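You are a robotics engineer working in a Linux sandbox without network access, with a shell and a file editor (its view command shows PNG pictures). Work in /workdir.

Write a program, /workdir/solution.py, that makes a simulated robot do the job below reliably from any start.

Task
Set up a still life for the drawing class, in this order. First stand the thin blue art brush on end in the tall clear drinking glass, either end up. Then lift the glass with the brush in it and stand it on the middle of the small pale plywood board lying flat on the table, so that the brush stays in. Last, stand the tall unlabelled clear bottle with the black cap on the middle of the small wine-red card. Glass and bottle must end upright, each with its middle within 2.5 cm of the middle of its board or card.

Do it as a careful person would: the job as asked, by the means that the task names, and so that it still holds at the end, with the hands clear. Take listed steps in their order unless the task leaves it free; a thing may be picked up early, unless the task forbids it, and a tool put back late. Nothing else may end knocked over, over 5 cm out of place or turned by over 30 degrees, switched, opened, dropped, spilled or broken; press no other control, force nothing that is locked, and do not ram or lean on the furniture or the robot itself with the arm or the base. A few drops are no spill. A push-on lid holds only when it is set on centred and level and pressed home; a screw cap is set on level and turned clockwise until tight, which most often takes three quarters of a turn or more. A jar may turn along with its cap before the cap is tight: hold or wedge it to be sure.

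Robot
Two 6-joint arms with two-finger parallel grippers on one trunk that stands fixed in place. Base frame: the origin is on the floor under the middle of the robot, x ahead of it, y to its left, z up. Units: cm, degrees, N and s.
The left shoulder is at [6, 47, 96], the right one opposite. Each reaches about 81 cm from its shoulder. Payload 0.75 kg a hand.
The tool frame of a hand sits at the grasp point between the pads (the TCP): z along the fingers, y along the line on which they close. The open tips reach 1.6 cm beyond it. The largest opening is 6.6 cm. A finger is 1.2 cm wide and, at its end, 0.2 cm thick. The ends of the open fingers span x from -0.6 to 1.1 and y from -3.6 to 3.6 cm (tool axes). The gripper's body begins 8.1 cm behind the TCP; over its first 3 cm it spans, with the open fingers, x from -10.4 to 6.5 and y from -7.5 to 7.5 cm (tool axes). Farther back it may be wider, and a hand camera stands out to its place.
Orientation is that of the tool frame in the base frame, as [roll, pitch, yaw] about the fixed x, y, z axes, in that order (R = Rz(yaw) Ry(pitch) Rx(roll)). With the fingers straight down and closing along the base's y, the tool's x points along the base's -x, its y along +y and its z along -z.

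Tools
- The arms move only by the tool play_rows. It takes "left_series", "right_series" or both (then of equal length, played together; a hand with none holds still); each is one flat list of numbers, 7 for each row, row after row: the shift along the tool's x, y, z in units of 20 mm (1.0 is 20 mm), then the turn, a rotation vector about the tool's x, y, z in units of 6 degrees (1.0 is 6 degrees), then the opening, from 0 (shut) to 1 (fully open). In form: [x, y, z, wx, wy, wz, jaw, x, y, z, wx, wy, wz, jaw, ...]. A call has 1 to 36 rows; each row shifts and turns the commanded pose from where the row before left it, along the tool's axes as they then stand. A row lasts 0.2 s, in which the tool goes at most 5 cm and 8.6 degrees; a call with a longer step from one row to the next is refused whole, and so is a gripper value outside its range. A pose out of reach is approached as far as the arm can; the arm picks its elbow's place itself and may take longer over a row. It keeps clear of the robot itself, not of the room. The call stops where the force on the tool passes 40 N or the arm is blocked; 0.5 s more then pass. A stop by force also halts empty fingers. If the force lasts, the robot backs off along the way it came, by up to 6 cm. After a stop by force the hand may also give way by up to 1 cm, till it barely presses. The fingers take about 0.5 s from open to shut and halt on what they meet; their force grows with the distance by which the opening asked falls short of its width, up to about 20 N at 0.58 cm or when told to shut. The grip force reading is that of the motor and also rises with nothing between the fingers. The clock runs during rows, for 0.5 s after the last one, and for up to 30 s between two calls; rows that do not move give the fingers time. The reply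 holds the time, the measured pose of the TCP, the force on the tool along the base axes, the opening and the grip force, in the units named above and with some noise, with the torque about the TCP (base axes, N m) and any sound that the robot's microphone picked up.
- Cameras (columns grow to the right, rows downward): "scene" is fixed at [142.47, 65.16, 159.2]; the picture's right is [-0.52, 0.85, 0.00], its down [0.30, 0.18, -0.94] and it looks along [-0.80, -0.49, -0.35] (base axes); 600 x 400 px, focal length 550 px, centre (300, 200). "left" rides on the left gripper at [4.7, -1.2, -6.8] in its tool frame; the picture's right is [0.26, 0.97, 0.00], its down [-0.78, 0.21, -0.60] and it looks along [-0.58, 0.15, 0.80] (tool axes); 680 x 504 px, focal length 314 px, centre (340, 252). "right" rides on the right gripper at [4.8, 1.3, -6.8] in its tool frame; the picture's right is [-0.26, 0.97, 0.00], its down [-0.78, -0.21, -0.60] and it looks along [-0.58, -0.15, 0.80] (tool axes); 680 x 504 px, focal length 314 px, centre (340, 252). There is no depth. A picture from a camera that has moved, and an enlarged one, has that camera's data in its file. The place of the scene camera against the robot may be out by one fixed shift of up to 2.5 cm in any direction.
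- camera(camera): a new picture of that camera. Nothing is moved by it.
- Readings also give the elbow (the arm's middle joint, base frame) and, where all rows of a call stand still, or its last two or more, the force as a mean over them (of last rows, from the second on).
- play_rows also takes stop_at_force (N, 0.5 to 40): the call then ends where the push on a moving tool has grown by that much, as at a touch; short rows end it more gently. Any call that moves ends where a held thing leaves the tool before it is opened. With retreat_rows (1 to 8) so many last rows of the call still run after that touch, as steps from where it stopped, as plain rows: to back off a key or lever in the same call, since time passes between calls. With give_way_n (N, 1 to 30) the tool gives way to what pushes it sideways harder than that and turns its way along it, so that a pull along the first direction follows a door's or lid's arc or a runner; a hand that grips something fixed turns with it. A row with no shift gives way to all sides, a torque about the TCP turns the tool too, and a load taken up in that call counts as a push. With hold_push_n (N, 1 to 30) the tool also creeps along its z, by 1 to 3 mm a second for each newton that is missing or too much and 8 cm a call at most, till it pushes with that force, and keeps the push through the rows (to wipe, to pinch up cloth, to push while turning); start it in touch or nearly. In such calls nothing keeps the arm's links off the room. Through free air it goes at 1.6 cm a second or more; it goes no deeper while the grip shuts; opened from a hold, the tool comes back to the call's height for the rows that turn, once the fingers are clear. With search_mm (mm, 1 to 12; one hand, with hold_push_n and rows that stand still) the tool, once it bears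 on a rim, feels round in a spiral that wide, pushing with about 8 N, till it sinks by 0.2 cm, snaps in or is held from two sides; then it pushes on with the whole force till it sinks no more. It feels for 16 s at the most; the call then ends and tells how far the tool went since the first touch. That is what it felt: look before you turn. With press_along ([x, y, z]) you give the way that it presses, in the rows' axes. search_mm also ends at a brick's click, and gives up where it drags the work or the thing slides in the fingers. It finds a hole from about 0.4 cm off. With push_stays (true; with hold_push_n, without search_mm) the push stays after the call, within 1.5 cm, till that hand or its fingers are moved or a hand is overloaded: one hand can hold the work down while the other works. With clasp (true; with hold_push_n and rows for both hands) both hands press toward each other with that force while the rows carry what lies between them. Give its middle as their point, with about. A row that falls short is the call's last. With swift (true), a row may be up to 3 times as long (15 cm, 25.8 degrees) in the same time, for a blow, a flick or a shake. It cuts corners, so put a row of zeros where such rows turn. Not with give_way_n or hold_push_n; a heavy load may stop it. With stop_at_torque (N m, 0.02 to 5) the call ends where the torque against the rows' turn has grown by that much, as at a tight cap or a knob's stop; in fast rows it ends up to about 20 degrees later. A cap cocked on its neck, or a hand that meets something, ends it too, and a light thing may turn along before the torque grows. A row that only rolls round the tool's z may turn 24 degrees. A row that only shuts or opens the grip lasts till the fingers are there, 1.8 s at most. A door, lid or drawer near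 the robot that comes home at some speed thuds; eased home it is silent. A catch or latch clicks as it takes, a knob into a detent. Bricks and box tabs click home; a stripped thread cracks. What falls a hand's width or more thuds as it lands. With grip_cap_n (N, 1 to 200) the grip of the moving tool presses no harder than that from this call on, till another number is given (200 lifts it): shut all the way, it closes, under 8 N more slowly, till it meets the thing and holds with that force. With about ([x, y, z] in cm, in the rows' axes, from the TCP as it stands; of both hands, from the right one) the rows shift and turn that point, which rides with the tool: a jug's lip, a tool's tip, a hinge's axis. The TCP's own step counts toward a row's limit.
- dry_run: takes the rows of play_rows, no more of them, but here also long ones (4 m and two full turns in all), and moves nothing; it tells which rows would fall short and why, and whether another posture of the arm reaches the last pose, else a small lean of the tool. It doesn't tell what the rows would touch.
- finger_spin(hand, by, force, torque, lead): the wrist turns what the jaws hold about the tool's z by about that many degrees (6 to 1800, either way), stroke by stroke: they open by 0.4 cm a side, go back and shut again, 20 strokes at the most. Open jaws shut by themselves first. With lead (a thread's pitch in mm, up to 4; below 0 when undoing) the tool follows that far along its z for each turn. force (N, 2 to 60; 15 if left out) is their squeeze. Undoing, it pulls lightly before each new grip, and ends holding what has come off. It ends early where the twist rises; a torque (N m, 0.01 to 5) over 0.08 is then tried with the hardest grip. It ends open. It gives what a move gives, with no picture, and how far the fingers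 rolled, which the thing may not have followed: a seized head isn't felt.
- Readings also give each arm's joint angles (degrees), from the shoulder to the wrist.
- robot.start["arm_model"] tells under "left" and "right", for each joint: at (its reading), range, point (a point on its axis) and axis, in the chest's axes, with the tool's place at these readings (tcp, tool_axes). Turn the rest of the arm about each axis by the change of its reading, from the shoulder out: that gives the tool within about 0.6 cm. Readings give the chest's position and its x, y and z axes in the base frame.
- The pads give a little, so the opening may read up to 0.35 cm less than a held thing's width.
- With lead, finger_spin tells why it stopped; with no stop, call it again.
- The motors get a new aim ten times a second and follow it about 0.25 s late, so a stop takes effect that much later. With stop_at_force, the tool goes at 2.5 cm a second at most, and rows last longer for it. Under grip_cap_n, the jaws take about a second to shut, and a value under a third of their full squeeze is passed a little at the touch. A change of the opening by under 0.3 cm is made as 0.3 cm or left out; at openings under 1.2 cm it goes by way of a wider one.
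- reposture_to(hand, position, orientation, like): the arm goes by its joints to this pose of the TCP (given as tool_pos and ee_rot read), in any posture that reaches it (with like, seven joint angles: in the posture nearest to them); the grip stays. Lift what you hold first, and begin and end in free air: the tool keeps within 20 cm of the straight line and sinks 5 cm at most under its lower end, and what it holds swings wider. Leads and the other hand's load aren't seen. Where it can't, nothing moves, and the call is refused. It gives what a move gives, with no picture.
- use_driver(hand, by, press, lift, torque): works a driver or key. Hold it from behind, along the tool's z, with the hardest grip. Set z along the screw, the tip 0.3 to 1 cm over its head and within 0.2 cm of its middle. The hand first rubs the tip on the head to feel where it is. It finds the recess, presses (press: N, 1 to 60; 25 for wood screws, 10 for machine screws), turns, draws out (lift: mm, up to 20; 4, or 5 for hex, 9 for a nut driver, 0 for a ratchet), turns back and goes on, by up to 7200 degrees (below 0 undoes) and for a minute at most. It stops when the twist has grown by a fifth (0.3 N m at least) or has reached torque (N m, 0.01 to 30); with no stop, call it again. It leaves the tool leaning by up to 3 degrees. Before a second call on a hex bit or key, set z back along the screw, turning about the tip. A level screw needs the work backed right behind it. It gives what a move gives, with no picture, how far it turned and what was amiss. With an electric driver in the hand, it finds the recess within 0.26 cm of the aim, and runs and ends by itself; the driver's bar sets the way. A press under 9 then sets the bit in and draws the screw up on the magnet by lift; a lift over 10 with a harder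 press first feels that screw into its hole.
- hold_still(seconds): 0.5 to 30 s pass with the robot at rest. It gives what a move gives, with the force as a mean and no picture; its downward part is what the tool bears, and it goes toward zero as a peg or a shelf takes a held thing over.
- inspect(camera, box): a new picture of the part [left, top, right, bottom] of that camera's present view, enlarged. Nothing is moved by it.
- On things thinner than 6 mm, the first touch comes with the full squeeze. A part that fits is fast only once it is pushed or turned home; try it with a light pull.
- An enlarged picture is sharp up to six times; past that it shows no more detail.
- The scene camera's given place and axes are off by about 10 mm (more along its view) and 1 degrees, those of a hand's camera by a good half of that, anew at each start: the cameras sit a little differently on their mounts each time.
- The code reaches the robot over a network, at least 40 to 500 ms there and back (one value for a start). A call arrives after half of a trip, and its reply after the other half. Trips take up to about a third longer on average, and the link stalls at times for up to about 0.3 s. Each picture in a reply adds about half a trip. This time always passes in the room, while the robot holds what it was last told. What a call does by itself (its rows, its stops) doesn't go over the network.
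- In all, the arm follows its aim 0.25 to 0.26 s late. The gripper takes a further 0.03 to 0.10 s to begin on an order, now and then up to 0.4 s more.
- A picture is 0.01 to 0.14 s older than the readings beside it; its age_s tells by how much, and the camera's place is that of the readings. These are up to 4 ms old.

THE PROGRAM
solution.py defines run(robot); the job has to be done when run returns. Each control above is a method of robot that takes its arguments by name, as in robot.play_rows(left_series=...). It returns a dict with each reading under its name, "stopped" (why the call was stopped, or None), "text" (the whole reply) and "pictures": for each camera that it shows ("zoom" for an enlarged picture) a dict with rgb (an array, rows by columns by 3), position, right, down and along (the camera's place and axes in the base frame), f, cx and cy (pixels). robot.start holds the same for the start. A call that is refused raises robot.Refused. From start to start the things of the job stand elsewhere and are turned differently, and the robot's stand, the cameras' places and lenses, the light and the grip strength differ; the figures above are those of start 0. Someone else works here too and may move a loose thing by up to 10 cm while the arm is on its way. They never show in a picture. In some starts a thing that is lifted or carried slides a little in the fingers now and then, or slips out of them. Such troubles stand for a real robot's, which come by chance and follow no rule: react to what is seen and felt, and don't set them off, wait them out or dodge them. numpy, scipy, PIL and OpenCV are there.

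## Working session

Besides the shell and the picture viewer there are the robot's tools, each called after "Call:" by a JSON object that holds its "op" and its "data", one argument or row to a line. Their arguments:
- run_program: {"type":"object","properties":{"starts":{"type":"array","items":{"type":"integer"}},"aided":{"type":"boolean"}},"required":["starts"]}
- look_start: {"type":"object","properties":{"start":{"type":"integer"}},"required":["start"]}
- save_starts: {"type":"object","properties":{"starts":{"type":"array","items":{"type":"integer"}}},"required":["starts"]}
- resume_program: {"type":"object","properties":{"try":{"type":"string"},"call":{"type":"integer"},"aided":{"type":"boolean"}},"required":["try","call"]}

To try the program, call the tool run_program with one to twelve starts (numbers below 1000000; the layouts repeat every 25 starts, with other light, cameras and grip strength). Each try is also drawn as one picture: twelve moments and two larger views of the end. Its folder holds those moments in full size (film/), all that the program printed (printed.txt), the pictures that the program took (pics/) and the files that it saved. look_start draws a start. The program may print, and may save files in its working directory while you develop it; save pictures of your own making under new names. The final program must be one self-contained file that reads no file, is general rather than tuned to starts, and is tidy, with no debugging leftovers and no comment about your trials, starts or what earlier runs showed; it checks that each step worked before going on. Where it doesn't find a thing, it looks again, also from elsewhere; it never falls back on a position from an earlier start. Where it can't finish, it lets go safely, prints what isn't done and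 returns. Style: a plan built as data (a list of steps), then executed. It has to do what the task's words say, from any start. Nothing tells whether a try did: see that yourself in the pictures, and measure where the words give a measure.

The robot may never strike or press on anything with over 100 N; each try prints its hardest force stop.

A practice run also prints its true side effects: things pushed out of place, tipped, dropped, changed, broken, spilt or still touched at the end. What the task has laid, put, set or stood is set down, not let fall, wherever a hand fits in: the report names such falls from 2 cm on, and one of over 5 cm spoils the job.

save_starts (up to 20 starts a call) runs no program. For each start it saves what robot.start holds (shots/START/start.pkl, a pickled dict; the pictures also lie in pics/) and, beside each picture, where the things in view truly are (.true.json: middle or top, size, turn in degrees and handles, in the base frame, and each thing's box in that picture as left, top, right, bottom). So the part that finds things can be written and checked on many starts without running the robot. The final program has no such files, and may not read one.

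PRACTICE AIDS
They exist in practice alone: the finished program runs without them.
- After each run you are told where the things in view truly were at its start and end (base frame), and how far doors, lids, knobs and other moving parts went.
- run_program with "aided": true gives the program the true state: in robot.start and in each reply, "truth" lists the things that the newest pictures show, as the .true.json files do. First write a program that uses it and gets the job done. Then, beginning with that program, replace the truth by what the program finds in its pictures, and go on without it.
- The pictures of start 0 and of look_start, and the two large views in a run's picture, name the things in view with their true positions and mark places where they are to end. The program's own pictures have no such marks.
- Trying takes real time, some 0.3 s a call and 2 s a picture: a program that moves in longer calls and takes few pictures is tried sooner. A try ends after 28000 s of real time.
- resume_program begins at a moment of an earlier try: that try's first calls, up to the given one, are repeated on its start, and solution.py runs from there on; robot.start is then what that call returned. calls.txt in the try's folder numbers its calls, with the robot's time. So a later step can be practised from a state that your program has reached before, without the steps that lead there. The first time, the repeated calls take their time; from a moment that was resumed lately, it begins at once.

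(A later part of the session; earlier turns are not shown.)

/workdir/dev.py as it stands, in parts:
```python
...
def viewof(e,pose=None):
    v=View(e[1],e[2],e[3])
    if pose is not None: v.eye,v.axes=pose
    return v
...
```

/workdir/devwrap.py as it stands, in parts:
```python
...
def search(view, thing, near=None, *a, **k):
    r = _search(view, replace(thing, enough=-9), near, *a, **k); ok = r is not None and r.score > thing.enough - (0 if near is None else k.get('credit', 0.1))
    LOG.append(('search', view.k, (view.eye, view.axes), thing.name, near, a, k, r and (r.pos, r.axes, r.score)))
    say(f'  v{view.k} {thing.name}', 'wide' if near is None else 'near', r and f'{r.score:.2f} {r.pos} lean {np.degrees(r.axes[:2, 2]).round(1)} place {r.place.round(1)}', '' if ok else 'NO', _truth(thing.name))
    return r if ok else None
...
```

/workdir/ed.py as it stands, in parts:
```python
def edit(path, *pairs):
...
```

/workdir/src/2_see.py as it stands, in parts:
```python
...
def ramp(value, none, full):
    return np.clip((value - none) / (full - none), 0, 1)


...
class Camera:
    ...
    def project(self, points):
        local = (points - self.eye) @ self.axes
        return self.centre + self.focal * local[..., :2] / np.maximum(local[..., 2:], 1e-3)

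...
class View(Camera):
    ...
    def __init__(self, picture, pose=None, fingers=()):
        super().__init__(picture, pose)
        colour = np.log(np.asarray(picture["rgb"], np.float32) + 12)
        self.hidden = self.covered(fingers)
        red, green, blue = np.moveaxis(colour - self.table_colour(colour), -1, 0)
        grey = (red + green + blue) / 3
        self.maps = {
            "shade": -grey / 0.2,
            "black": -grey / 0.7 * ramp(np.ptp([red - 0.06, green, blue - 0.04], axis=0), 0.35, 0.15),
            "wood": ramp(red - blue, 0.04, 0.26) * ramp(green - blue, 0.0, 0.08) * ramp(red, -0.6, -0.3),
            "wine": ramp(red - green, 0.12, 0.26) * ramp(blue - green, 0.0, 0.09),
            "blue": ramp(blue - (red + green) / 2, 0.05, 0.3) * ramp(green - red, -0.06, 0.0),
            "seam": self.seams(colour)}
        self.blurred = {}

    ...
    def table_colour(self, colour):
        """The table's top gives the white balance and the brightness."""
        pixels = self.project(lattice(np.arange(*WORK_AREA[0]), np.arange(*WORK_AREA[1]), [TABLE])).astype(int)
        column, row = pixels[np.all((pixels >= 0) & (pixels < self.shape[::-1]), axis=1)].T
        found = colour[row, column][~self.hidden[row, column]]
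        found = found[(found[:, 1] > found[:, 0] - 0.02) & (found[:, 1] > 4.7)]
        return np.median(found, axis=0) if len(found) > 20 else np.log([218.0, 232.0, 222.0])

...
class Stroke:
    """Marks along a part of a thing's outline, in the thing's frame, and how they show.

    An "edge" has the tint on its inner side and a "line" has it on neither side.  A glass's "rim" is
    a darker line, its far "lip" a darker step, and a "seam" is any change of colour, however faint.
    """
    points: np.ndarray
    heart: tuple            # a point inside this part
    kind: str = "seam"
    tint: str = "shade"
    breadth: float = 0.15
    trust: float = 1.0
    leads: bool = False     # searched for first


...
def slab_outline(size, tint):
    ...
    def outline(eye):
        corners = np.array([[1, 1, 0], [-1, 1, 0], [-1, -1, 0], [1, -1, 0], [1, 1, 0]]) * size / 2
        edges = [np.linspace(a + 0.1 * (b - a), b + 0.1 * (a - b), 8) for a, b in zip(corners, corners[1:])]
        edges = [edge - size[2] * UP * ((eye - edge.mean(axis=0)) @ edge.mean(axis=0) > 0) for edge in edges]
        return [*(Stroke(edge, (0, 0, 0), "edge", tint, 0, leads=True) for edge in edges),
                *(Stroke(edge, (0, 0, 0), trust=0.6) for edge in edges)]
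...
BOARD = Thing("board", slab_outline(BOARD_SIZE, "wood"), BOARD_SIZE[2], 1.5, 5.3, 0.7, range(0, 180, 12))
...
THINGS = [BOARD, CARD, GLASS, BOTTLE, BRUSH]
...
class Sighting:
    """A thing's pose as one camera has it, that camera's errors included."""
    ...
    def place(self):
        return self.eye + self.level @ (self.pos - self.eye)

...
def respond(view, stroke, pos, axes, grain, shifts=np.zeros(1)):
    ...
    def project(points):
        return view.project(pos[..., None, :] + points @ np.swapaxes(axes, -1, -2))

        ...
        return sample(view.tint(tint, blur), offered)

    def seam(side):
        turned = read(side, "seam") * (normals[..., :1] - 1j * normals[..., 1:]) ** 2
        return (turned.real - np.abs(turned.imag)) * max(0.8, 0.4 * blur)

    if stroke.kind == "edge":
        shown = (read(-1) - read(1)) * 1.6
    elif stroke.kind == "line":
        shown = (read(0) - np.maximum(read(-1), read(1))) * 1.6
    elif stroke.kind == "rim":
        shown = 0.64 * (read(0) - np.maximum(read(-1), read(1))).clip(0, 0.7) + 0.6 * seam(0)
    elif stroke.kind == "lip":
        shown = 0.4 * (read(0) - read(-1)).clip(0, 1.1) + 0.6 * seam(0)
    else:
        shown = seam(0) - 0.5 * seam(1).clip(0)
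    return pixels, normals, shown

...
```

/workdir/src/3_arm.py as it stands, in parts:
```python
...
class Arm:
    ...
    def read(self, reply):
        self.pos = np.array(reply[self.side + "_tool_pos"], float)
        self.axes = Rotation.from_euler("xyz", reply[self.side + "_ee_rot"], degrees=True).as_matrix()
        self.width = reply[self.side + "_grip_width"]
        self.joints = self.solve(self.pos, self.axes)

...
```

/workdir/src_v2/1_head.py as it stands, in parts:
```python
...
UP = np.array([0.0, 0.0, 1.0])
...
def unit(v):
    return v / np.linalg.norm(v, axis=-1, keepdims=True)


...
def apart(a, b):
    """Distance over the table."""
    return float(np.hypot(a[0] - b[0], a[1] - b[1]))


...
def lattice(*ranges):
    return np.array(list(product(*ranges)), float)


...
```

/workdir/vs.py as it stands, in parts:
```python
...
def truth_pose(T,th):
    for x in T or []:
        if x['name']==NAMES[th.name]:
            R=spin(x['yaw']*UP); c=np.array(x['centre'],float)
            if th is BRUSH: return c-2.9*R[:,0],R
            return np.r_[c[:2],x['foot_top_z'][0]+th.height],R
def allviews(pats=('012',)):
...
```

View /workdir/v/a.png

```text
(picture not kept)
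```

```bash
cd /workdir && cat dev.py e5.py e6.py e7.py p4.py ed.py; nproc; ls runs | tr '\n' ' '
```

```text
import glob,pickle,time,sys,os,json
from dataclasses import replace
import numpy as np
np.set_printoptions(precision=2,suppress=True,linewidth=200)
exec(''.join(open(f).read() for f in sorted(glob.glob('/workdir/src/*.py'))))
from mont import mont,Image,ImageDraw
NAMES={'brush':'art brush','glass':'tall glass','bottle':'drawing ink bottle','board':'rough plywood blank','card':'book cover board'}
THINGS={t.name:t for t in (BRUSH,GLASS,BOTTLE,BOARD,CARD)}
def mkview(raw,lens):
    pic,(p,R),_,w=raw
    return View(pic,(p+R@lens[0],R@lens[1]),p+finger_corners(w)@R.T)
def draw(pic,view,items,z=2,box=None):
    im=Image.fromarray(pic['rgb']); 
    if box is None: box=(0,0,im.width,im.height)
    box=[int(b) for b in box]; im=im.crop(box).resize((int((box[2]-box[0])*z),int((box[3]-box[1])*z)),Image.BICUBIC); d=ImageDraw.Draw(im)
    for th,s in items:
        if s is None: continue
        for st in th.outline((view.eye-s.pos)@s.axes):
            for u in (view.project(s.pos+st.points@s.axes.T)+.5-box[:2])*z: d.ellipse([u[0]-1,u[1]-1,u[0]+1,u[1]+1],fill=(255,0,0))
    return im
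def around(pic,view,th,s,size=270):
    U=np.vstack([view.project(s.pos+st.points@s.axes.T) for st in th.outline((view.eye-s.pos)@s.axes)]); c=(U.max(0)+U.min(0))/2; h=int(min(300,np.ptp(U,axis=0).max()/2+12)); c=c.astype(int)
    return draw(pic,view,[(th,s)],size/2/h,(c[0]-h,c[1]-h,c[0]+h,c[1]+h))
def lenses(st,log):
    out={}
    for side in('left','right'):
        L=[raw for tag,sd,raw in log if sd==side]; br=np.max([st['pictures'][side]['rgb'].mean(2),L[0][0]['rgb'].mean(2)],0).astype(np.float32)
        out[side]=fit_lens(L[0][0],br,L[0][2],L[0][3])[0]
    return out
def rundir(r):
    return sorted(glob.glob(f'/workdir/runs/{r}*'))[-1]
def runlog(r):
    L=pickle.load(open(rundir(r)+'/log.pkl','rb')); V=[e for e in L if e[0]=='view']; return L,V
def viewof(e,pose=None):
    v=View(e[1],e[2],e[3])
    if pose is not None: v.eye,v.axes=pose
    return v
class FakeRobot:
    def __init__(s,n=0): s.start=pickle.load(open(f'/workdir/shots/{n}/start.pkl','rb'))
def layout(n):
    out={}
    for cam in('scene','left','right'):
        for x in json.load(open(f'/workdir/shots/{n}/pics/000_{cam}.true.json'))['things']:
            for k,v in NAMES.items():
                if x['name']==v:
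                    th=THINGS[k]; R=spin(x['yaw']*UP); p=np.array([*x['centre'][:2],x['foot_top_z'][0]+th.height])
                    if th is BRUSH: p=p-2.9*R[:,0]
                    out[th]=(p,R)
    return out
from vs import *
import dev
from multiprocessing import Pool
R=allviews(sys.argv[1].split(','))
J=[(i,s) for i,r in enumerate(R) for s in r['searches'] if s[3] in('board','card') and s[4] is not None]
LE=(6,8,10)
def job(j):
    i,s=J[j]; r=R[i]; th=THINGS[s[3]]; p=truth_pose(r['T'],th)
    if p is None or apart(p[0],s[4])>7: return
    v=viewof(r['e'],s[2]); out=[]
    for lean in LE:
        a=search(v,replace(th,enough=-9),s[4],*s[5],lean=lean)
        if a is None: return
        out.append((a.score,(bearing(a.axes[:,0])-bearing(p[1][:,0])+90)%180-90,apart(a.place,p[0])))
    return r['run'][:3]+' '+r['tag']+' '+th.name,np.array(out)
with Pool(2) as p: Q=[q for q in p.map(job,range(len(J))) if q]
A=np.array([q[1] for q in Q])
for k,l in enumerate(LE):
    ok=A[:,k,0]>.59; bad=abs(A[:,k,1])>10
    print(l,'score',np.percentile(A[:,k,0],[2,5,10,25,50]),'ok',ok.sum(),'of',len(ok),'err',np.percentile(A[ok&~bad,k,2],[50,90,98,100]),'wrong',[(Q[i][0],A[i,k,0].round(2)) for i in np.flatnonzero(bad)])
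# replay all logged searches with the present code and compare: e6.py runs [things]
from vs import *
import dev
from multiprocessing import Pool
R=allviews(sys.argv[1].split(','))
J=[(i,s) for i,r in enumerate(R) for s in r['searches'] if s[3] in sys.argv[2].split(',') and not (s[4] is None and s[5]) and 'leeway' not in s[6]]
def job(j):
    i,s=J[j]; r=R[i]; th=THINGS[s[3]]; p=truth_pose(r['T'],th)
    if p is None or s[7] is None: return
    v=viewof(r['e'],s[2]); t=time.time(); a=search(v,replace(th,enough=-9),s[4],*s[5],**s[6]); t=time.time()-t
    if a is None: return
    b=Sighting(s[7][0],s[7][1],v.eye,s[7][2]); lim=th.enough-(0 if s[4] is None else s[6].get('credit',.1))
    return r['run'][:3]+' '+r['tag'],th.name+(' wide' if s[4] is None else ' near'),[b.score-lim,apart(b.place,p[0]),a.score-lim,apart(a.place,p[0]),t]
with Pool(2) as p: Q=[q for q in p.map(job,range(len(J)),chunksize=4) if q]
for kind in sorted({q[1] for q in Q}):
    S=[q for q in Q if q[1]==kind]; A=np.array([q[2] for q in S]); print(kind,len(S),'t',A[:,4].mean().round(1))
    for n,k in(('old',0),('new',2)):
        ok=A[:,k]>0; good=A[:,k+1]<6
        print('  ',n,'found',(ok&good).sum(),'false',[(S[i][0],float(A[i,k].round(2))) for i in np.flatnonzero(ok&~good)],'err',np.percentile(A[ok&good,k+1],[50,90,100]),'best false',A[~good,k].max().round(2) if (~good).any() else None)
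# brush searches: direction
from vs import *
from multiprocessing import Pool
R=allviews(sys.argv[1].split(','))
J=[(i,s) for i,r in enumerate(R) for s in r['searches'] if s[3]=='brush' and not (s[4] is None and s[5]) and 'leeway' not in s[6]]
def job(j):
    i,s=J[j]; r=R[i]; p=truth_pose(r['T'],BRUSH)
    if p is None or s[7] is None: return
    v=viewof(r['e'],s[2]); a=search(v,replace(BRUSH,enough=-9),s[4],*s[5],**s[6])
    if a is None: return
    return r['run'][:3]+' '+r['tag'],s[4] is None,[s[7][2],s[7][1][:,0]@p[1][:,0],apart(s[7][0],p[0]),a.score,a.axes[:,0]@p[1][:,0],apart(a.pos,p[0])]
with Pool(2) as p: Q=[q for q in p.map(job,range(len(J))) if q]
print(len(Q))
for q in Q:
    a=q[2]
    if min(a[1],a[4])<.9 or min(a[0],a[3])<.72 or max(a[2],a[5])>6: print(q[0],'wide' if q[1] else 'near',np.round(a,2))
from dev import *
def follow(s,path,*a,**k): s.joints=path[-1]; s.pos,s.axes=s.forward(path[-1])[:2]
Arm.follow=follow; Arm.look=lambda s:s
def rep(name,arm,gen,pts,n=2):
    t=time.time(); o=f'  {name}'
    for a in islice(gen,n):
        eye=a.pos+a.axes@a.mount[0]; m=(pts.min(0)+pts.max(0))/2; d=m-eye
        o+=f' | {a.side[0]} d{np.linalg.norm(d):.0f} sl{np.degrees(np.arcsin(-unit(d)[2])):.0f} top{a.axes[2,0]>0:d} sh{a.shows(a.joints[None],pts)[0]:.2f}'
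    print(o,f't{time.time()-t:.1f}')
for n in map(int,sys.argv[1:]):
    c=Cell(FakeRobot(n)); print(n)
    around=lattice([-11,0,11],[-15,0,15],[0,18])
    for side,spot in c.OVERVIEWS[:4]: rep('over',0,c.views(c.arms[side],[*spot,TABLE]+around,48,50),[*spot,TABLE]+around,1)
    c.poses=layout(n)
    for th in THINGS.values():
        pts=extent(th,c.poses[th]); rep(th.name,0,c.views(c.nearest_arms(pts[0])[0],pts,32,50),pts)
    for th,tg in((GLASS,BOARD),(BOTTLE,CARD)):
        pts=on_target(c,th,tg); c.poses[th]=(c.poses[tg][0]+th.height*UP,np.eye(3))
        for a in c.arms.values(): c.park(c.other(a)); rep('on '+tg.name,0,c.views(a,pts,38,48),pts)
def edit(path, *pairs):
    s=open(path).read()
    for a,b in pairs:
        if isinstance(a,tuple):
            i=s.index(a[0]); j=s.index(a[1],i) if a[1] else len(s); s=s[:i]+b+s[j:]
        else:
            assert s.count(a)==1,(path,a,s.count(a)); s=s.replace(a,b)
    open(path,'w').write(s)
2
003_start0 004_start0 004_start12 004_start4 005_start11 005_start13 006_start13 007_start25 007_start26 007_start27 008_start28 008_start29 008_start30 008_start31 008_start32 008_start33 008_start34 008_start35 008_start36 008_start37 008_start38 009_start0 010_start0 010_start4 011_start0 012_start1 012_start2 012_start3 012_start4 012_start5 012_start6 013_start1 014_start6 016_start1 016_start10 016_start2 016_start7 016_start8 016_start9 017_start10 018_start1 018_start14 018_start2 018_start9 019_start14 019_start15 019_start16 019_start17 019_start18 019_start19 019_start20 019_start21 020_start22 020_start23 020_start24 020_start40 020_start41 020_start42 020_start43 020_start44 020_start45 020_start46 020_start47 020_start48 021_start24 022_start24 022_start43 022_start49 022_start50 022_start51 022_start52 023_start50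 023_start53 023_start54 023_start55 023_start56 023_start57 023_start58 023_start59 
```

```bash
cd /workdir && cat > q7.py <<'E'
import glob,re,numpy as np
out=[]
for d in sorted(glob.glob('runs/01[6-9]*')+glob.glob('runs/02*')):
    try: L=open(d+'/log.txt').read().split('\n')
    except: continue
    for l in L:
        m=re.search(r'[rl] to \[(.*?)\].*w0\.\d+ .*brush\[(.*?)\] glass\[(.*?)\]',l)
        if m:
            p,b,g=(np.array(x.split(),float) for x in m.groups())
            if b[2]>110:
                out.append((round(b[2]-11.2-105,1),round(float(np.hypot(*(b-g)[:2])),1),d[5:])); break
print(sorted(out))
E
python q7.py; cat p6.py vs.py
```

```text
[(np.float64(0.0), 1.3, '023_start57'), (np.float64(0.9), 1.7, '020_start46'), (np.float64(1.0), 2.2, '018_start14'), (np.float64(1.5), 1.7, '019_start14'), (np.float64(1.6), 2.6, '020_start24'), (np.float64(1.6), 3.6, '019_start19'), (np.float64(2.1), 3.6, '020_start44'), (np.float64(2.5), 2.0, '019_start21'), (np.float64(2.6), 1.5, '020_start45'), (np.float64(2.7), 1.1, '023_start55'), (np.float64(2.8), 1.4, '019_start15'), (np.float64(2.8), 1.6, '019_start20'), (np.float64(2.9), 1.3, '020_start48'), (np.float64(2.9), 1.6, '020_start40'), (np.float64(3.0), 1.8, '020_start23'), (np.float64(3.0), 2.3, '023_start50'), (np.float64(3.1), 0.6, '018_start2'), (np.float64(3.1), 1.6, '020_start22'), (np.float64(3.2), 1.9, '023_start53'), (np.float64(3.2), 2.2, '019_start18'), (np.float64(3.4), 1.4, '023_start58'), (np.float64(3.4), 1.9, '022_start24'), (np.float64(3.5), 2.0, '022_start43'), (np.float64(3.7), 0.4, '018_start9'), (np.float64(3.8), 0.9, '022_start52'), (np.float64(3.8), 0.9, '023_start59'), (np.float64(3.8), 2.4, '022_start49'), (np.float64(3.9), 1.6, '023_start56'), (np.float64(4.0), 1.0, '020_start42'),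 (np.float64(4.1), 1.6, '023_start54'), (np.float64(4.1), 2.2, '022_start51'), (np.float64(4.2), 1.2, '019_start17'), (np.float64(4.3), 1.9, '018_start1'), (np.float64(4.3), 2.1, '020_start41'), (np.float64(4.5), 2.6, '020_start47'), (np.float64(4.9), 1.9, '019_start16')]
from dev import *
import dev
from multiprocessing import Pool
Cell.park=lambda s,*a:None
MOVED=[]
dev.lift_standing=lambda c,a,t,h: 0
def _carry(c,arm,spot,sw,l): MOVED.append(spot); c.poses[GLASS]=spot+15*UP,np.eye(3)
dev.carry=_carry; dev.put_standing_down=lambda c,a:None
def job(a):
    n,seed=a; rng=np.random.default_rng(seed*100+n)
    c=Cell(FakeRobot(n)); c.poses=layout(n); p,R=q=c.poses[BRUSH]
    while seed>2:
        q=p+along(rng.uniform(0,360))*rng.uniform(4,10),spin(rng.uniform(-10,10)*UP)@R; B=body(BRUSH,q)
        if B[:,0].min()>41 and B[:,0].max()<78 and min(apart(b,c.poses[GLASS][0]) for b in B)>3.8 and min(c.beyond(BOARD,b) for b in B)>.7: break
    c.poses[BRUSH]=q
    for th,(p,R) in c.poses.items(): c.poses[th]=(p+np.r_[rng.uniform(-1.5,1.5,2),0],R)
    tag='moved' if seed>2 else 'base'
    if plan_brush_grip(c,2): return n,tag,'ok'
    info=f'{c.poses[BRUSH][0][:2]} {bearing(c.poses[BRUSH][1][:,0]):.0f} glass {c.poses[GLASS][0][:2]}'; t=time.time()
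    MOVED.clear(); make_room(c); r=plan_brush_grip(c,1); t=time.time()-t; del c.poses[BRUSH]
    return n,tag,('room' if MOVED else 'tight') if r else 'FAIL',info,MOVED[:],r and r[1],bool(plan_move(c,GLASS,c.poses[BOARD][0])),round(t)
with Pool(2) as p: Q=p.map(job,[(n,s) for n in range(25) for s in range(16)])
for q in Q:
    if q[2]!='ok': print(q)
from collections import Counter
print(Counter(q[1:3] for q in Q))
# all logged views with their circumstances
from dev import *
def truth_pose(T,th):
    for x in T or []:
        if x['name']==NAMES[th.name]:
            R=spin(x['yaw']*UP); c=np.array(x['centre'],float)
            if th is BRUSH: return c-2.9*R[:,0],R
            return np.r_[c[:2],x['foot_top_z'][0]+th.height],R
def allviews(pats=('012',)):
    out=[]
    for pat in pats:
      for d in sorted(glob.glob(f'/workdir/runs/{pat}*')):
        if not os.path.exists(d+'/log.pkl'): continue
        L=pickle.load(open(d+'/log.pkl','rb')); phase=''; k=-1; name=os.path.basename(d)
        for e in L:
            if e[0]=='do': phase='do '+e[1].split()[2]
            elif e[0]=='check': phase='check'
            elif e[0]=='view': k+=1; cur=dict(run=name,k=k,e=e,T=e[4],phase=phase,searches=[],state=None,tag=f"{name.split('start')[1]}.{k}"); out.append(cur)
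            elif e[0]=='state': cur['state']=e[2:]
            elif e[0]=='search': cur['searches'].append(e)
    return out
def held(r): return r['state'] and next((a[1] for a in r['state'][1].values() if a[1]),None)
def crop_at(r,pts,size=260,pad=12):
    cam=Camera(r['e'][1],r['e'][2]); U=cam.project(np.array(pts)); c=((U.max(0)+U.min(0))/2).astype(int); h=int(np.ptp(U,axis=0).max()/2+pad)
    return Image.fromarray(r['e'][1]['rgb']).crop((c[0]-h,c[1]-h,c[0]+h,c[1]+h)).resize((size,size),Image.BICUBIC)
```

```bash
cd /workdir && cat > e8.py <<'E'
# scores of near searches where the thing is absent, and logged low true scores
from vs import *
from multiprocessing import Pool
R=allviews(sys.argv[1].split(',')); th=THINGS[sys.argv[2]]
J=[(i,s) for i,r in enumerate(R) for s in r['searches'] if s[3]==th.name and s[4] is not None and s[7] is not None and 'leeway' not in s[6]]
low=[]
for i,s in J:
    r=R[i]; p=truth_pose(r['T'],th)
    if p is not None and s[7][2]<th.enough-.03 and p[0][2]>95:
        b=Sighting(s[7][0],s[7][1],s[2][0],s[7][2]); low.append((round(s[7][2],2),round(apart(b.place,p[0]),1),s[5],s[6].get('credit'),r['run'][:3]+' '+r['tag'],r['phase']))
print(len(J)); 
for l in sorted(low,key=lambda l:l[0])[:45]: print(l)
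def job(j):
    i,s=J[j]; r=R[i]; rng=np.random.default_rng(j); v=viewof(r['e'],s[2])
    d=unit(np.cross(UP,s[4]-v.eye))*rng.choice([-1,1])
    a=search(v,replace(th,enough=-9),s[4]+d*rng.uniform(11,14),6)
    if a is None or apart(a.pos,s[7][0])<4: return
    return a.score,r['run'][:3]+' '+r['tag']
with Pool(2) as p: Q=sorted(q for q in p.map(job,range(0,len(J),2)) if q)
print(len(Q),np.percentile([q[0] for q in Q],[50,90,97]),[(round(a,2),b) for a,b in Q[-8:]])
E
OMP_NUM_THREADS=1 timeout 560 python e8.py 020,022,023 glass
```

```text
696
(np.float64(0.28), 0.9, (6,), None, '020 46.13', 'do brush')
(np.float64(0.33), 2.5, (3.5,), None, '023 50.31', 'do glass')
(np.float64(0.37), 0.9, (6,), None, '023 58.32', 'do brush')
(np.float64(0.38), 0.8, (6,), None, '023 58.54', 'do brush')
(np.float64(0.39), 1.1, (6,), None, '023 58.19', 'do brush')
(np.float64(0.39), 0.6, (6,), None, '023 58.56', 'do brush')
(np.float64(0.41), 0.7, (6,), None, '023 58.21', 'do brush')
(np.float64(0.41), 0.8, (6,), None, '023 58.34', 'do brush')
(np.float64(0.43), 1.3, (3.5,), None, '023 53.38', 'do glass')
(np.float64(0.44), 1.9, (6,), None, '023 58.46', 'do brush')
(np.float64(0.46), 0.7, (3.5,), None, '022 43.29', 'do glass')
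(np.float64(0.47), 1.6, (6,), None, '020 44.11', 'do brush')
(np.float64(0.5), 1.6, (4,), 0.18, '020 45.22', 'do glass')
(np.float64(0.51), 1.8, (6,), None, '022 43.44', 'do bottle')
(np.float64(0.51), 1.1, (6,), None, '023 56.13', 'do brush')
(np.float64(0.52), 6.2, (4,), 0.18, '020 46.23', 'do glass')
(np.float64(0.52), 1.9, (2.6,), 0.25, '023 55.19', 'do glass')
(np.float64(0.52), 0.8, (6,), None, '023 58.12', 'do brush')
(np.float64(0.53), 1.2, (6,), None, '020 40.13', 'do brush')
(np.float64(0.53), 2.2, (4,), 0.18, '020 42.29', 'do glass')
(np.float64(0.54), 2.3, (4,), 0.18, '020 46.25', 'do glass')
(np.float64(0.55), 0.5, (6,), None, '020 23.18', 'do brush')
(np.float64(0.55), 0.8, (4,), 0.18, '020 46.27', 'do glass')
(np.float64(0.55), 1.4, (6,), None, '020 47.28', 'do glass')
347 [0.24 0.33 0.37] [(np.float64(0.37), '020 44.20'), (np.float64(0.37), '020 23.23'), (np.float64(0.38), '020 44.22'), (np.float64(0.38), '022 52.9'), (np.float64(0.39), '023 55.22'), (np.float64(0.4), '022 51.16'), (np.float64(0.41), '022 52.34'), (np.float64(0.45), '022 52.24')]
```

```bash
cd /workdir && cp -r src src_v3 && cat > /tmp/ed1.py <<'E'
from ed import edit
edit('src/2_see.py',
('''    An "edge" has the tint on its inner side and a "line" has it on neither side.  A glass's "rim" is
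    a darker line, its far "lip" a darker step, and a "seam" is any change of colour, however faint.
''','''    An "edge" has the tint on its inner side, a "border" also has the pale table on its outer side, and
    a "line" has the tint on neither side.  A glass's "rim" is a darker line, its far "lip" a darker
    step, and a "seam" is any change of colour, however faint.
'''),
('''Stroke(edge, (0, 0, 0), "edge", tint, 0, leads=True)''','''Stroke(edge, (0, 0, 0), "border", tint, 0, leads=True)'''),
('''    elif stroke.kind == "line":
''','''    elif stroke.kind == "border":
        shown = (read(-1) - read(1)) * 1.6 * ramp(read(1, "shade"), 4, 2.5)
    elif stroke.kind == "line":
'''))
E
PYTHONPATH=. python /tmp/ed1.py && OMP_NUM_THREADS=1 timeout 570 python e6.py 022,023 board,card
```

```text
board near 58 t 0.5
   old found 52 false [('023 55.2', 0.09)] err [0.66 1.48 2.75] best false 0.09
   new found 52 false [] err [0.67 1.47 2.79] best false -0.15
board wide 22 t 2.0
   old found 13 false [('023 55.0', 0.02)] err [1.31 5.21 5.98] best false 0.02
   new found 9 false [] err [0.95 2.33 2.61] best false None
card near 38 t 0.5
   old found 38 false [] err [1.12 2.33 2.58] best false None
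   new found 38 false [] err [1.11 2.22 2.61] best false None
card wide 15 t 2.1
   old found 11 false [('022 43.0', 0.16), ('022 51.0', 0.19), ('023 54.0', 0.24)] err [5.09 5.57 5.98] best false 0.24
   new found 11 false [('022 43.0', 0.13), ('022 51.0', 0.18), ('023 54.0', 0.23)] err [5.33 5.94 5.99] best false 0.23
```

```bash
cd /workdir && cat > e9.py <<'E'
from vs import *
from multiprocessing import Pool
R=allviews(sys.argv[1].split(','))
J=[(i,s) for i,r in enumerate(R) for s in r['searches'] if s[3]=='board' and s[4] is None and s[7] is not None]
def job(j):
    i,s=J[j]; r=R[i]; p=truth_pose(r['T'],BOARD)
    if p is None: return
    v=viewof(r['e'],s[2]); a=search(v,replace(BOARD,enough=-9)); b=Sighting(s[7][0],s[7][1],v.eye,s[7][2])
    return r['run'][:3]+' '+r['tag'],np.round([b.score,apart(b.place,p[0]),a.score,apart(a.place,p[0])],2)
with Pool(2) as p:
    for q in p.map(job,range(len(J))): print(q)
E
OMP_NUM_THREADS=1 timeout 570 python e9.py 020,022,023
```

```text
('020 22.0', array([0.64, 1.72, 0.62, 1.25]))
('020 22.1', array([0.92, 0.82, 0.89, 0.68]))
('020 23.0', array([ 0.74, 22.18,  0.61,  1.23]))
('020 23.10', array([0.74, 1.36, 0.74, 1.85]))
('020 24.0', array([0.83, 0.89, 0.84, 0.96]))
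('020 40.0', array([0.68, 1.19, 0.65, 1.51]))
('020 40.1', array([0.93, 1.1 , 0.9 , 1.19]))
('020 41.0', array([0.75, 2.08, 0.76, 2.05]))
('020 42.0', array([0.84, 0.85, 0.84, 0.79]))
('020 43.0', array([0.72, 2.38, 0.67, 2.45]))
('020 44.0', array([0.77, 1.07, 0.77, 1.4 ]))
('020 45.0', array([0.72, 2.13, 0.72, 2.41]))
('020 46.0', array([ 0.65, 33.04,  0.63,  1.56]))
('020 46.1', array([0.8 , 3.35, 0.8 , 3.53]))
('020 46.22', array([0.59, 2.42, 0.57, 2.49]))
('020 47.0', array([0.66, 1.88, 0.63, 1.83]))
('020 47.1', array([0.91, 1.13, 0.88, 0.8 ]))
('020 48.0', array([0.67, 1.  , 0.68, 1.1 ]))
('020 48.1', array([0.83, 3.36, 0.83, 3.51]))
('022 24.0', array([0.83, 1.02, 0.83, 0.88]))
('022 43.0', array([0.71, 3.01, 0.68, 2.71]))
('022 49.0', array([0.85, 0.54, 0.85, 0.52]))
('022 50.0', array([0.75, 5.31, 0.61, 2.17]))
('022 51.0', array([0.78, 1.93, 0.8 , 2.26]))
('022 52.0', array([0.83, 1.21, 0.83, 0.66]))
('023 50.0', array([0.78, 5.98, 0.63, 2.51]))
('023 53.0', array([0.64, 2.37, 0.66, 2.15]))
('023 53.1', array([0.84, 0.96, 0.84, 0.94]))
('023 54.0', array([0.85, 1.31, 0.84, 1.4 ]))
('023 55.0', array([ 0.72, 21.29,  0.62,  2.28]))
('023 55.31', array([ 0.5 , 35.07,  0.5 ,  0.77]))
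('023 55.32', array([0.55, 1.31, 0.56, 2.7 ]))
('023 55.33', array([ 0.49, 40.18,  0.46,  0.94]))
('023 55.34', array([0.41, 3.49, 0.41, 3.49]))
('023 55.35', array([0.69, 2.05, 0.69, 2.05]))
('023 56.0', array([0.7 , 3.38, 0.68, 1.66]))
('023 56.1', array([0.74, 1.2 , 0.75, 1.09]))
('023 57.0', array([0.71, 2.63, 0.72, 2.61]))
('023 58.0', array([0.71, 4.82, 0.61, 3.17]))
('023 59.0', array([ 0.69, 19.49,  0.66,  0.84]))
('023 59.1', array([0.71, 1.07, 0.71, 0.95]))
```

```bash
cd /workdir && cat > e10.py <<'E'
# best wide match when the true slab is painted out
from vs import *
from multiprocessing import Pool
R=allviews(sys.argv[1].split(',')); th=THINGS[sys.argv[2]]; step=int(sys.argv[3])
def job(i):
    r=R[i]; p=truth_pose(r['T'],th)
    if p is None: return
    v=viewof(r['e']); m=np.zeros(v.shape,np.uint8)
    pts=p[0]+lattice([-12,12],[-12,12],[0])@p[1].T
    if ((pts-v.eye)@v.axes[:,2]).min()>1: cv2.fillConvexPoly(m,cv2.convexHull(v.project(pts).astype(np.int32)),1)
    v.hidden=v.hidden|(m>0)
    a=search(v,replace(th,enough=-9))
    if a and apart(a.place,p[0])>9: return round(a.score,2),r['run'][:3]+' '+r['tag'],a.place.round(0)
with Pool(2) as p: Q=sorted((q for q in p.map(job,[i for i,r in enumerate(R) if r['k']<2 or i%step==0]) if q),key=lambda q:q[0])
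print(len(Q),np.percentile([q[0] for q in Q],[50,90,97])); print(*Q[-8:],sep='\n')
E
OMP_NUM_THREADS=1 timeout 570 python e10.py 020,022,023 board 10; OMP_NUM_THREADS=1 timeout 270 python e10.py 020,022,023 card 14
```

```text
187 [0.45 0.51 0.57]
(np.float64(0.56), '020 42.35', array([83., -1., 91.]))
(np.float64(0.56), '022 50.16', array([ 74., -12.,  92.]))
(np.float64(0.59), '022 50.1', array([71., 18., 93.]))
(np.float64(0.59), '022 50.26', array([ 73., -16.,  92.]))
(np.float64(0.59), '023 50.1', array([71., 18., 93.]))
(np.float64(0.6), '023 54.7', array([75., -4., 92.]))
(np.float64(0.62), '020 24.8', array([73., -4., 92.]))
(np.float64(0.63), '020 46.1', array([72., 14., 92.]))
106 [0.25 0.3  0.47]
(np.float64(0.34), '020 44.0', array([52., 22., 90.]))
(np.float64(0.39), '023 57.24', array([ 77., -30.,  91.]))
(np.float64(0.4), '020 41.17', array([40.,  5., 90.]))
(np.float64(0.47), '020 46.0', array([51., 29., 90.]))
(np.float64(0.47), '022 43.0', array([48., 51., 90.]))
(np.float64(0.48), '023 57.0', array([43., 44., 90.]))
(np.float64(0.48), '023 57.66', array([ 81., -29.,  91.]))
(np.float64(0.5), '023 54.0', array([48., 53., 90.]))
```

```bash
cd /workdir && cat > /tmp/col.py <<'E'
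from vs import *
R=allviews(['020','022','023']); out=[]
for r in R:
    if r['k']>2: continue
    p=truth_pose(r['T'],BOARD)
    for s in r['searches']:
        if s[3]=='board' and s[7] and s[7][2]>.75 and apart(s[7][0],p[0])<7:
            v=viewof(r['e'],s[2]); c=np.log(np.asarray(r['e'][1]['rgb'],np.float32)+12); c=c-viewof(r['e']).table_colour(c)
            def at(P):
                U=v.project(P).astype(int); U=U[np.all((U>=0)&(U<[680,504]),1)]; U=U[~v.hidden[U[:,1],U[:,0]]]
                return np.median(c[U[:,1],U[:,0]],0) if len(U) else np.full(3,np.nan)
            top=at(s[7][0]+lattice(range(-6,7,2),range(-5,6,2),[0])@s[7][1].T)
            m=v.maps['wood']>.5; lino=c[m&(c[...,1]<-.6)]
            print(r['tag'],top,len(lino),np.median(lino,0) if len(lino) else '')
E
OMP_NUM_THREADS=1 PYTHONPATH=. python /tmp/col.py
```

```text
Traceback (most recent call last):
  File "/tmp/col.py", line 1, in <module>
    from vs import *
  File "/workdir/vs.py", line 2, in <module>
    from dev import *
  File "/workdir/dev.py", line 5, in <module>
    exec(''.join(open(f).read() for f in sorted(glob.glob('/workdir/src/*.py'))))
    ~~~~^^^^^^^^^^^^^^^^^^^^^^^^^^^^^^^^^^^^^^^^^^^^^^^^^^^^^^^^^^^^^^^^^^^^^^^^^
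  File "<string>", line 13, in <module>
ModuleNotFoundError: No module named 'cv2'
```

```bash
cd /workdir && cp /tmp/col.py col.py && OMP_NUM_THREADS=1 python col.py
```

```text
22.1 [ 0.2   0.02 -0.16] 9588 [-0.4  -0.93 -1.12]
22.2 [ 0.18 -0.   -0.19] 38488 [-0.38 -0.89 -1.03]
24.0 [ 0.14 -0.01 -0.17] 8757 [-0.38 -0.8  -0.97]
24.2 [ 0.17 -0.   -0.18] 13414 [-0.33 -0.77 -1.06]
40.1 [ 0.15  0.01 -0.13] 12328 [-0.33 -0.81 -1.  ]
40.2 [ 0.14  0.   -0.15] 44975 [-0.32 -0.81 -0.98]
41.0 [ 0.15 -0.01 -0.14] 8201 [-0.38 -0.8  -0.96]
41.2 [ 0.15 -0.02 -0.19] 10462 [-0.32 -0.71 -0.88]
42.0 [ 0.12 -0.   -0.11] 7059 [-0.32 -0.75 -0.88]
42.2 [ 0.11  0.   -0.1 ] 9414 [-0.33 -0.76 -0.93]
43.2 [ 0.2  -0.   -0.16] 29412 [-0.38 -0.88 -0.99]
44.0 [ 0.12  0.   -0.13] 10743 [-0.32 -0.73 -0.87]
44.2 [ 0.12  0.01 -0.12] 8701 [-0.33 -0.75 -1.04]
45.2 [ 0.13 -0.02 -0.18] 11839 [-0.31 -0.73 -0.98]
46.1 [ 0.17  0.03 -0.1 ] 8950 [-0.36 -0.87 -1.07]
46.2 [ 0.09 -0.01 -0.12] 6885 [-0.3  -0.67 -0.83]
47.1 [ 0.19  0.01 -0.16] 9039 [-0.4  -0.91 -1.12]
47.2 [ 0.17 -0.01 -0.19] 30841 [-0.35 -0.85 -0.99]
48.1 [ 0.25  0.02 -0.17] 10392 [-0.42 -0.97 -1.14]
48.2 [ 0.18 -0.01 -0.18] 10336 [-0.37 -0.78 -0.98]
24.0 [ 0.14 -0.01 -0.16] 8816 [-0.38 -0.8  -0.97]
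24.2 [ 0.17  0.   -0.17] 13172 [-0.33 -0.77 -1.05]
43.2 [ 0.19 -0.   -0.15] 25302 [-0.39 -0.88 -1.01]
49.0 [ 0.14 -0.01 -0.18] 7555 [-0.39 -0.84 -0.98]
49.2 [ 0.17  0.   -0.18] 13011 [-0.33 -0.74 -1.03]
50.0 [ 0.14  0.   -0.12] 10900 [-0.31 -0.69 -0.93]
51.0 [ 0.15  0.   -0.17] 7035 [-0.39 -0.85 -1.03]
51.2 [ 0.2   0.01 -0.19] 21237 [-0.34 -0.81 -0.92]
52.0 [ 0.17  0.   -0.14] 6336 [-0.38 -0.72 -1.12]
52.2 [ 0.23  0.03 -0.12] 3655 [-0.34 -0.77 -0.83]
50.0 [ 0.15  0.   -0.12] 11275 [-0.31 -0.69 -0.91]
53.1 [ 0.26  0.02 -0.17] 8048 [-0.42 -0.89 -1.13]
54.0 [ 0.17  0.01 -0.19] 9908 [-0.39 -0.84 -1.02]
54.2 [ 0.2  -0.   -0.21] 26001 [-0.34 -0.88 -1.04]
56.2 [ 0.13 -0.04 -0.19] 8158 [-0.35 -0.74 -1.  ]
57.2 [ 0.2 -0.  -0.2] 9269 [-0.29 -0.77 -1.14]
58.2 [ 0.11 -0.05 -0.24] 11328 [-0.31 -0.72 -0.93]
59.2 [ 0.17  0.   -0.18] 8806 [-0.35 -0.76 -0.97]
```

```bash
cd /workdir && sed -i 's/ramp(green - blue, 0.0, 0.08) \* ramp(red, -0.6, -0.3)/ramp(green - blue, 0.0, 0.08) * ramp(green, -0.8, -0.5)/' src/2_see.py && export OMP_NUM_THREADS=1 && timeout 250 python e10.py 020,022,023 board 10; timeout 300 python e6.py 020,022,023 board
```

```text
177 [0.37 0.47 0.52]
(np.float64(0.5), '020 46.20', array([74.,  5., 92.]))
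(np.float64(0.51), '022 51.1', array([ 52., -60.,  92.]))
(np.float64(0.52), '022 50.16', array([ 74., -13.,  92.]))
(np.float64(0.52), '023 54.7', array([72., -7., 93.]))
(np.float64(0.54), '020 42.15', array([73.,  5., 92.]))
(np.float64(0.54), '023 54.1', array([ 50., -60.,  92.]))
(np.float64(0.58), '020 24.8', array([72., -6., 92.]))
(np.float64(0.6), '022 50.26', array([ 75., -16.,  92.]))
board near 117 t 0.5
   old found 108 false [('023 55.2', 0.09)] err [0.72 1.62 5.44] best false 0.09
   new found 108 false [] err [0.65 1.75 4.74] best false -0.1
board wide 41 t 2.2
   old found 25 false [('020 23.0', 0.04), ('023 55.0', 0.02)] err [1.31 4.24 5.98] best false 0.04
   new found 20 false [] err [1.09 2.76 3.52] best false -0.06
```

```bash
cd /workdir && export OMP_NUM_THREADS=1 && timeout 570 python e7.py 020,022,023
```

```text
188
020 22.12 wide [0.81 1.   6.13 0.81 1.   6.13]
020 23.0 wide [0.67 1.   2.99 0.66 1.   3.  ]
020 23.1 wide [0.67 1.   5.24 0.69 1.   5.53]
020 23.2 wide [0.62 1.   0.25 0.62 1.   0.25]
020 24.7 near [0.7  1.   1.98 0.82 1.   0.28]
020 43.6 near [ 0.76 -1.    0.88  1.    1.    0.89]
020 44.0 wide [0.62 1.   1.45 0.62 1.   1.45]
020 47.6 near [0.71 0.99 2.19 0.83 0.99 2.17]
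022 50.15 wide [0.71 1.   2.45 0.71 1.   2.45]
022 50.20 near [0.63 1.   2.99 0.63 1.   2.99]
022 50.24 near [0.65 1.   1.71 0.65 1.   1.71]
022 50.26 near [0.62 1.   2.7  0.62 1.   2.69]
023 55.0 wide [0.78 1.   6.64 0.78 1.   6.64]
023 55.37 wide [ 0.25  0.83 27.18  0.25  0.83 27.18]
023 55.38 wide [ 0.25 -0.85 42.97  0.25 -0.85 42.97]
023 55.39 wide [ 0.25 -0.98  6.56  0.25 -0.98  6.56]
023 55.40 wide [ 0.25 -0.56 26.23  0.25 -0.56 26.23]
023 55.41 wide [ 0.25 -1.   31.52  0.25 -1.   31.52]
023 55.42 wide [ 0.25 -0.56 26.23  0.25 -0.56 26.23]
023 55.43 wide [ 0.25  0.97 70.74  0.25  0.97 70.74]
023 55.44 wide [ 0.28 -0.98 17.34  0.27 -0.98 17.33]
023 55.45 wide [ 0.25 -0.56 24.47  0.25 -0.56 24.47]
023 55.46 wide [ 0.25 -0.56 47.65  0.25 -0.56 47.65]
023 55.47 wide [ 0.25 -0.56 23.6   0.25 -0.56 23.6 ]
023 55.48 wide [ 0.25  0.56 68.24  0.25  0.56 68.24]
023 55.49 wide [ 0.25 -0.56 24.47  0.25 -0.56 24.47]
023 55.50 wide [ 0.25  0.97 70.74  0.25  0.97 70.74]
023 55.51 wide [ 0.25 -0.56 68.24  0.25 -0.56 68.24]
023 55.52 wide [ 0.25 -0.94 25.46  0.25 -0.94 25.46]
023 55.53 wide [ 0.25 -0.56 61.97  0.25 -0.56 61.97]
023 55.54 wide [ 0.25 -0.97 26.33  0.25 -0.97 26.33]
023 55.55 wide [ 0.25  0.56 68.24  0.25  0.56 68.24]
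023 55.56 wide [ 0.25 -0.94 28.97  0.25 -0.94 28.97]
023 55.57 wide [ 0.25 -0.97 67.73  0.25  0.97 70.74]
023 55.58 wide [ 0.25  0.03 68.24  0.25  0.03 68.24]
023 55.59 wide [ 0.25 -0.97 29.86  0.25 -0.97 29.86]
023 55.62 wide [ 0.25 -1.   29.75  0.25 -1.   29.75]
023 55.63 wide [0.25 0.28 9.36 0.25 0.28 9.36]
023 55.64 wide [ 0.25  0.97 70.74  0.25  0.97 70.74]
023 55.67 wide [ 0.21  0.37 67.35  0.21  0.83 27.17]
023 55.68 wide [ 0.25 -0.56 68.24  0.25 -0.56 68.24]
023 55.71 wide [ 0.25 -1.   30.63  0.25 -1.   30.63]
023 55.72 wide [ 0.25 -0.56 68.24  0.25 -0.56 68.24]
023 55.73 wide [ 0.25  0.97 70.74  0.25  0.97 70.74]
023 55.76 wide [ 0.25 -0.56 48.54  0.25 -0.56 48.54]
023 55.77 wide [ 0.25 -0.56 68.24  0.25 -0.56 68.24]
023 55.78 wide [ 0.25  0.56 68.24  0.25  0.56 68.24]
023 55.79 wide [ 0.25 -0.56 68.24  0.25 -0.56 68.24]
023 55.80 wide [ 0.25  0.97 70.74  0.25  0.97 70.74]
023 55.86 wide [ 0.25 -0.56 68.24  0.25 -0.56 68.24]
023 55.87 wide [ 0.25 -0.56 68.24  0.25 -0.56 68.24]
023 55.88 wide [ 0.25 -0.56 61.97  0.25 -0.56 61.97]
023 55.89 wide [ 0.25 -0.56 68.24  0.25 -0.56 68.24]
023 55.90 wide [ 0.25  0.56 68.24  0.25  0.56 68.24]
023 55.91 wide [ 0.25 -0.56 68.24  0.25 -0.56 68.24]
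023 55.92 wide [ 0.25 -0.97 67.71  0.25  0.97 70.74]
023 55.93 wide [ 0.25  0.93 27.21  0.25  0.93 27.21]
023 55.94 wide [ 0.25 -0.56 68.24  0.25 -0.56 68.24]
023 55.97 wide [ 0.25 -1.   29.75  0.25 -1.   29.75]
023 55.98 wide [ 0.25 -0.56 68.24  0.25 -0.56 68.24]
023 55.99 wide [ 0.25  0.97 70.74  0.25  0.97 70.74]
023 57.22 near [0.59 1.   2.01 0.59 1.   2.01]
023 57.31 wide [0.58 1.   8.35 0.58 1.   8.35]
023 57.32 wide [0.81 1.   7.9  0.81 1.   7.9 ]
023 57.47 wide [0.4  1.   9.01 0.4  1.   9.01]
023 57.48 wide [0.8 1.  8.2 0.8 1.  8.2]
```

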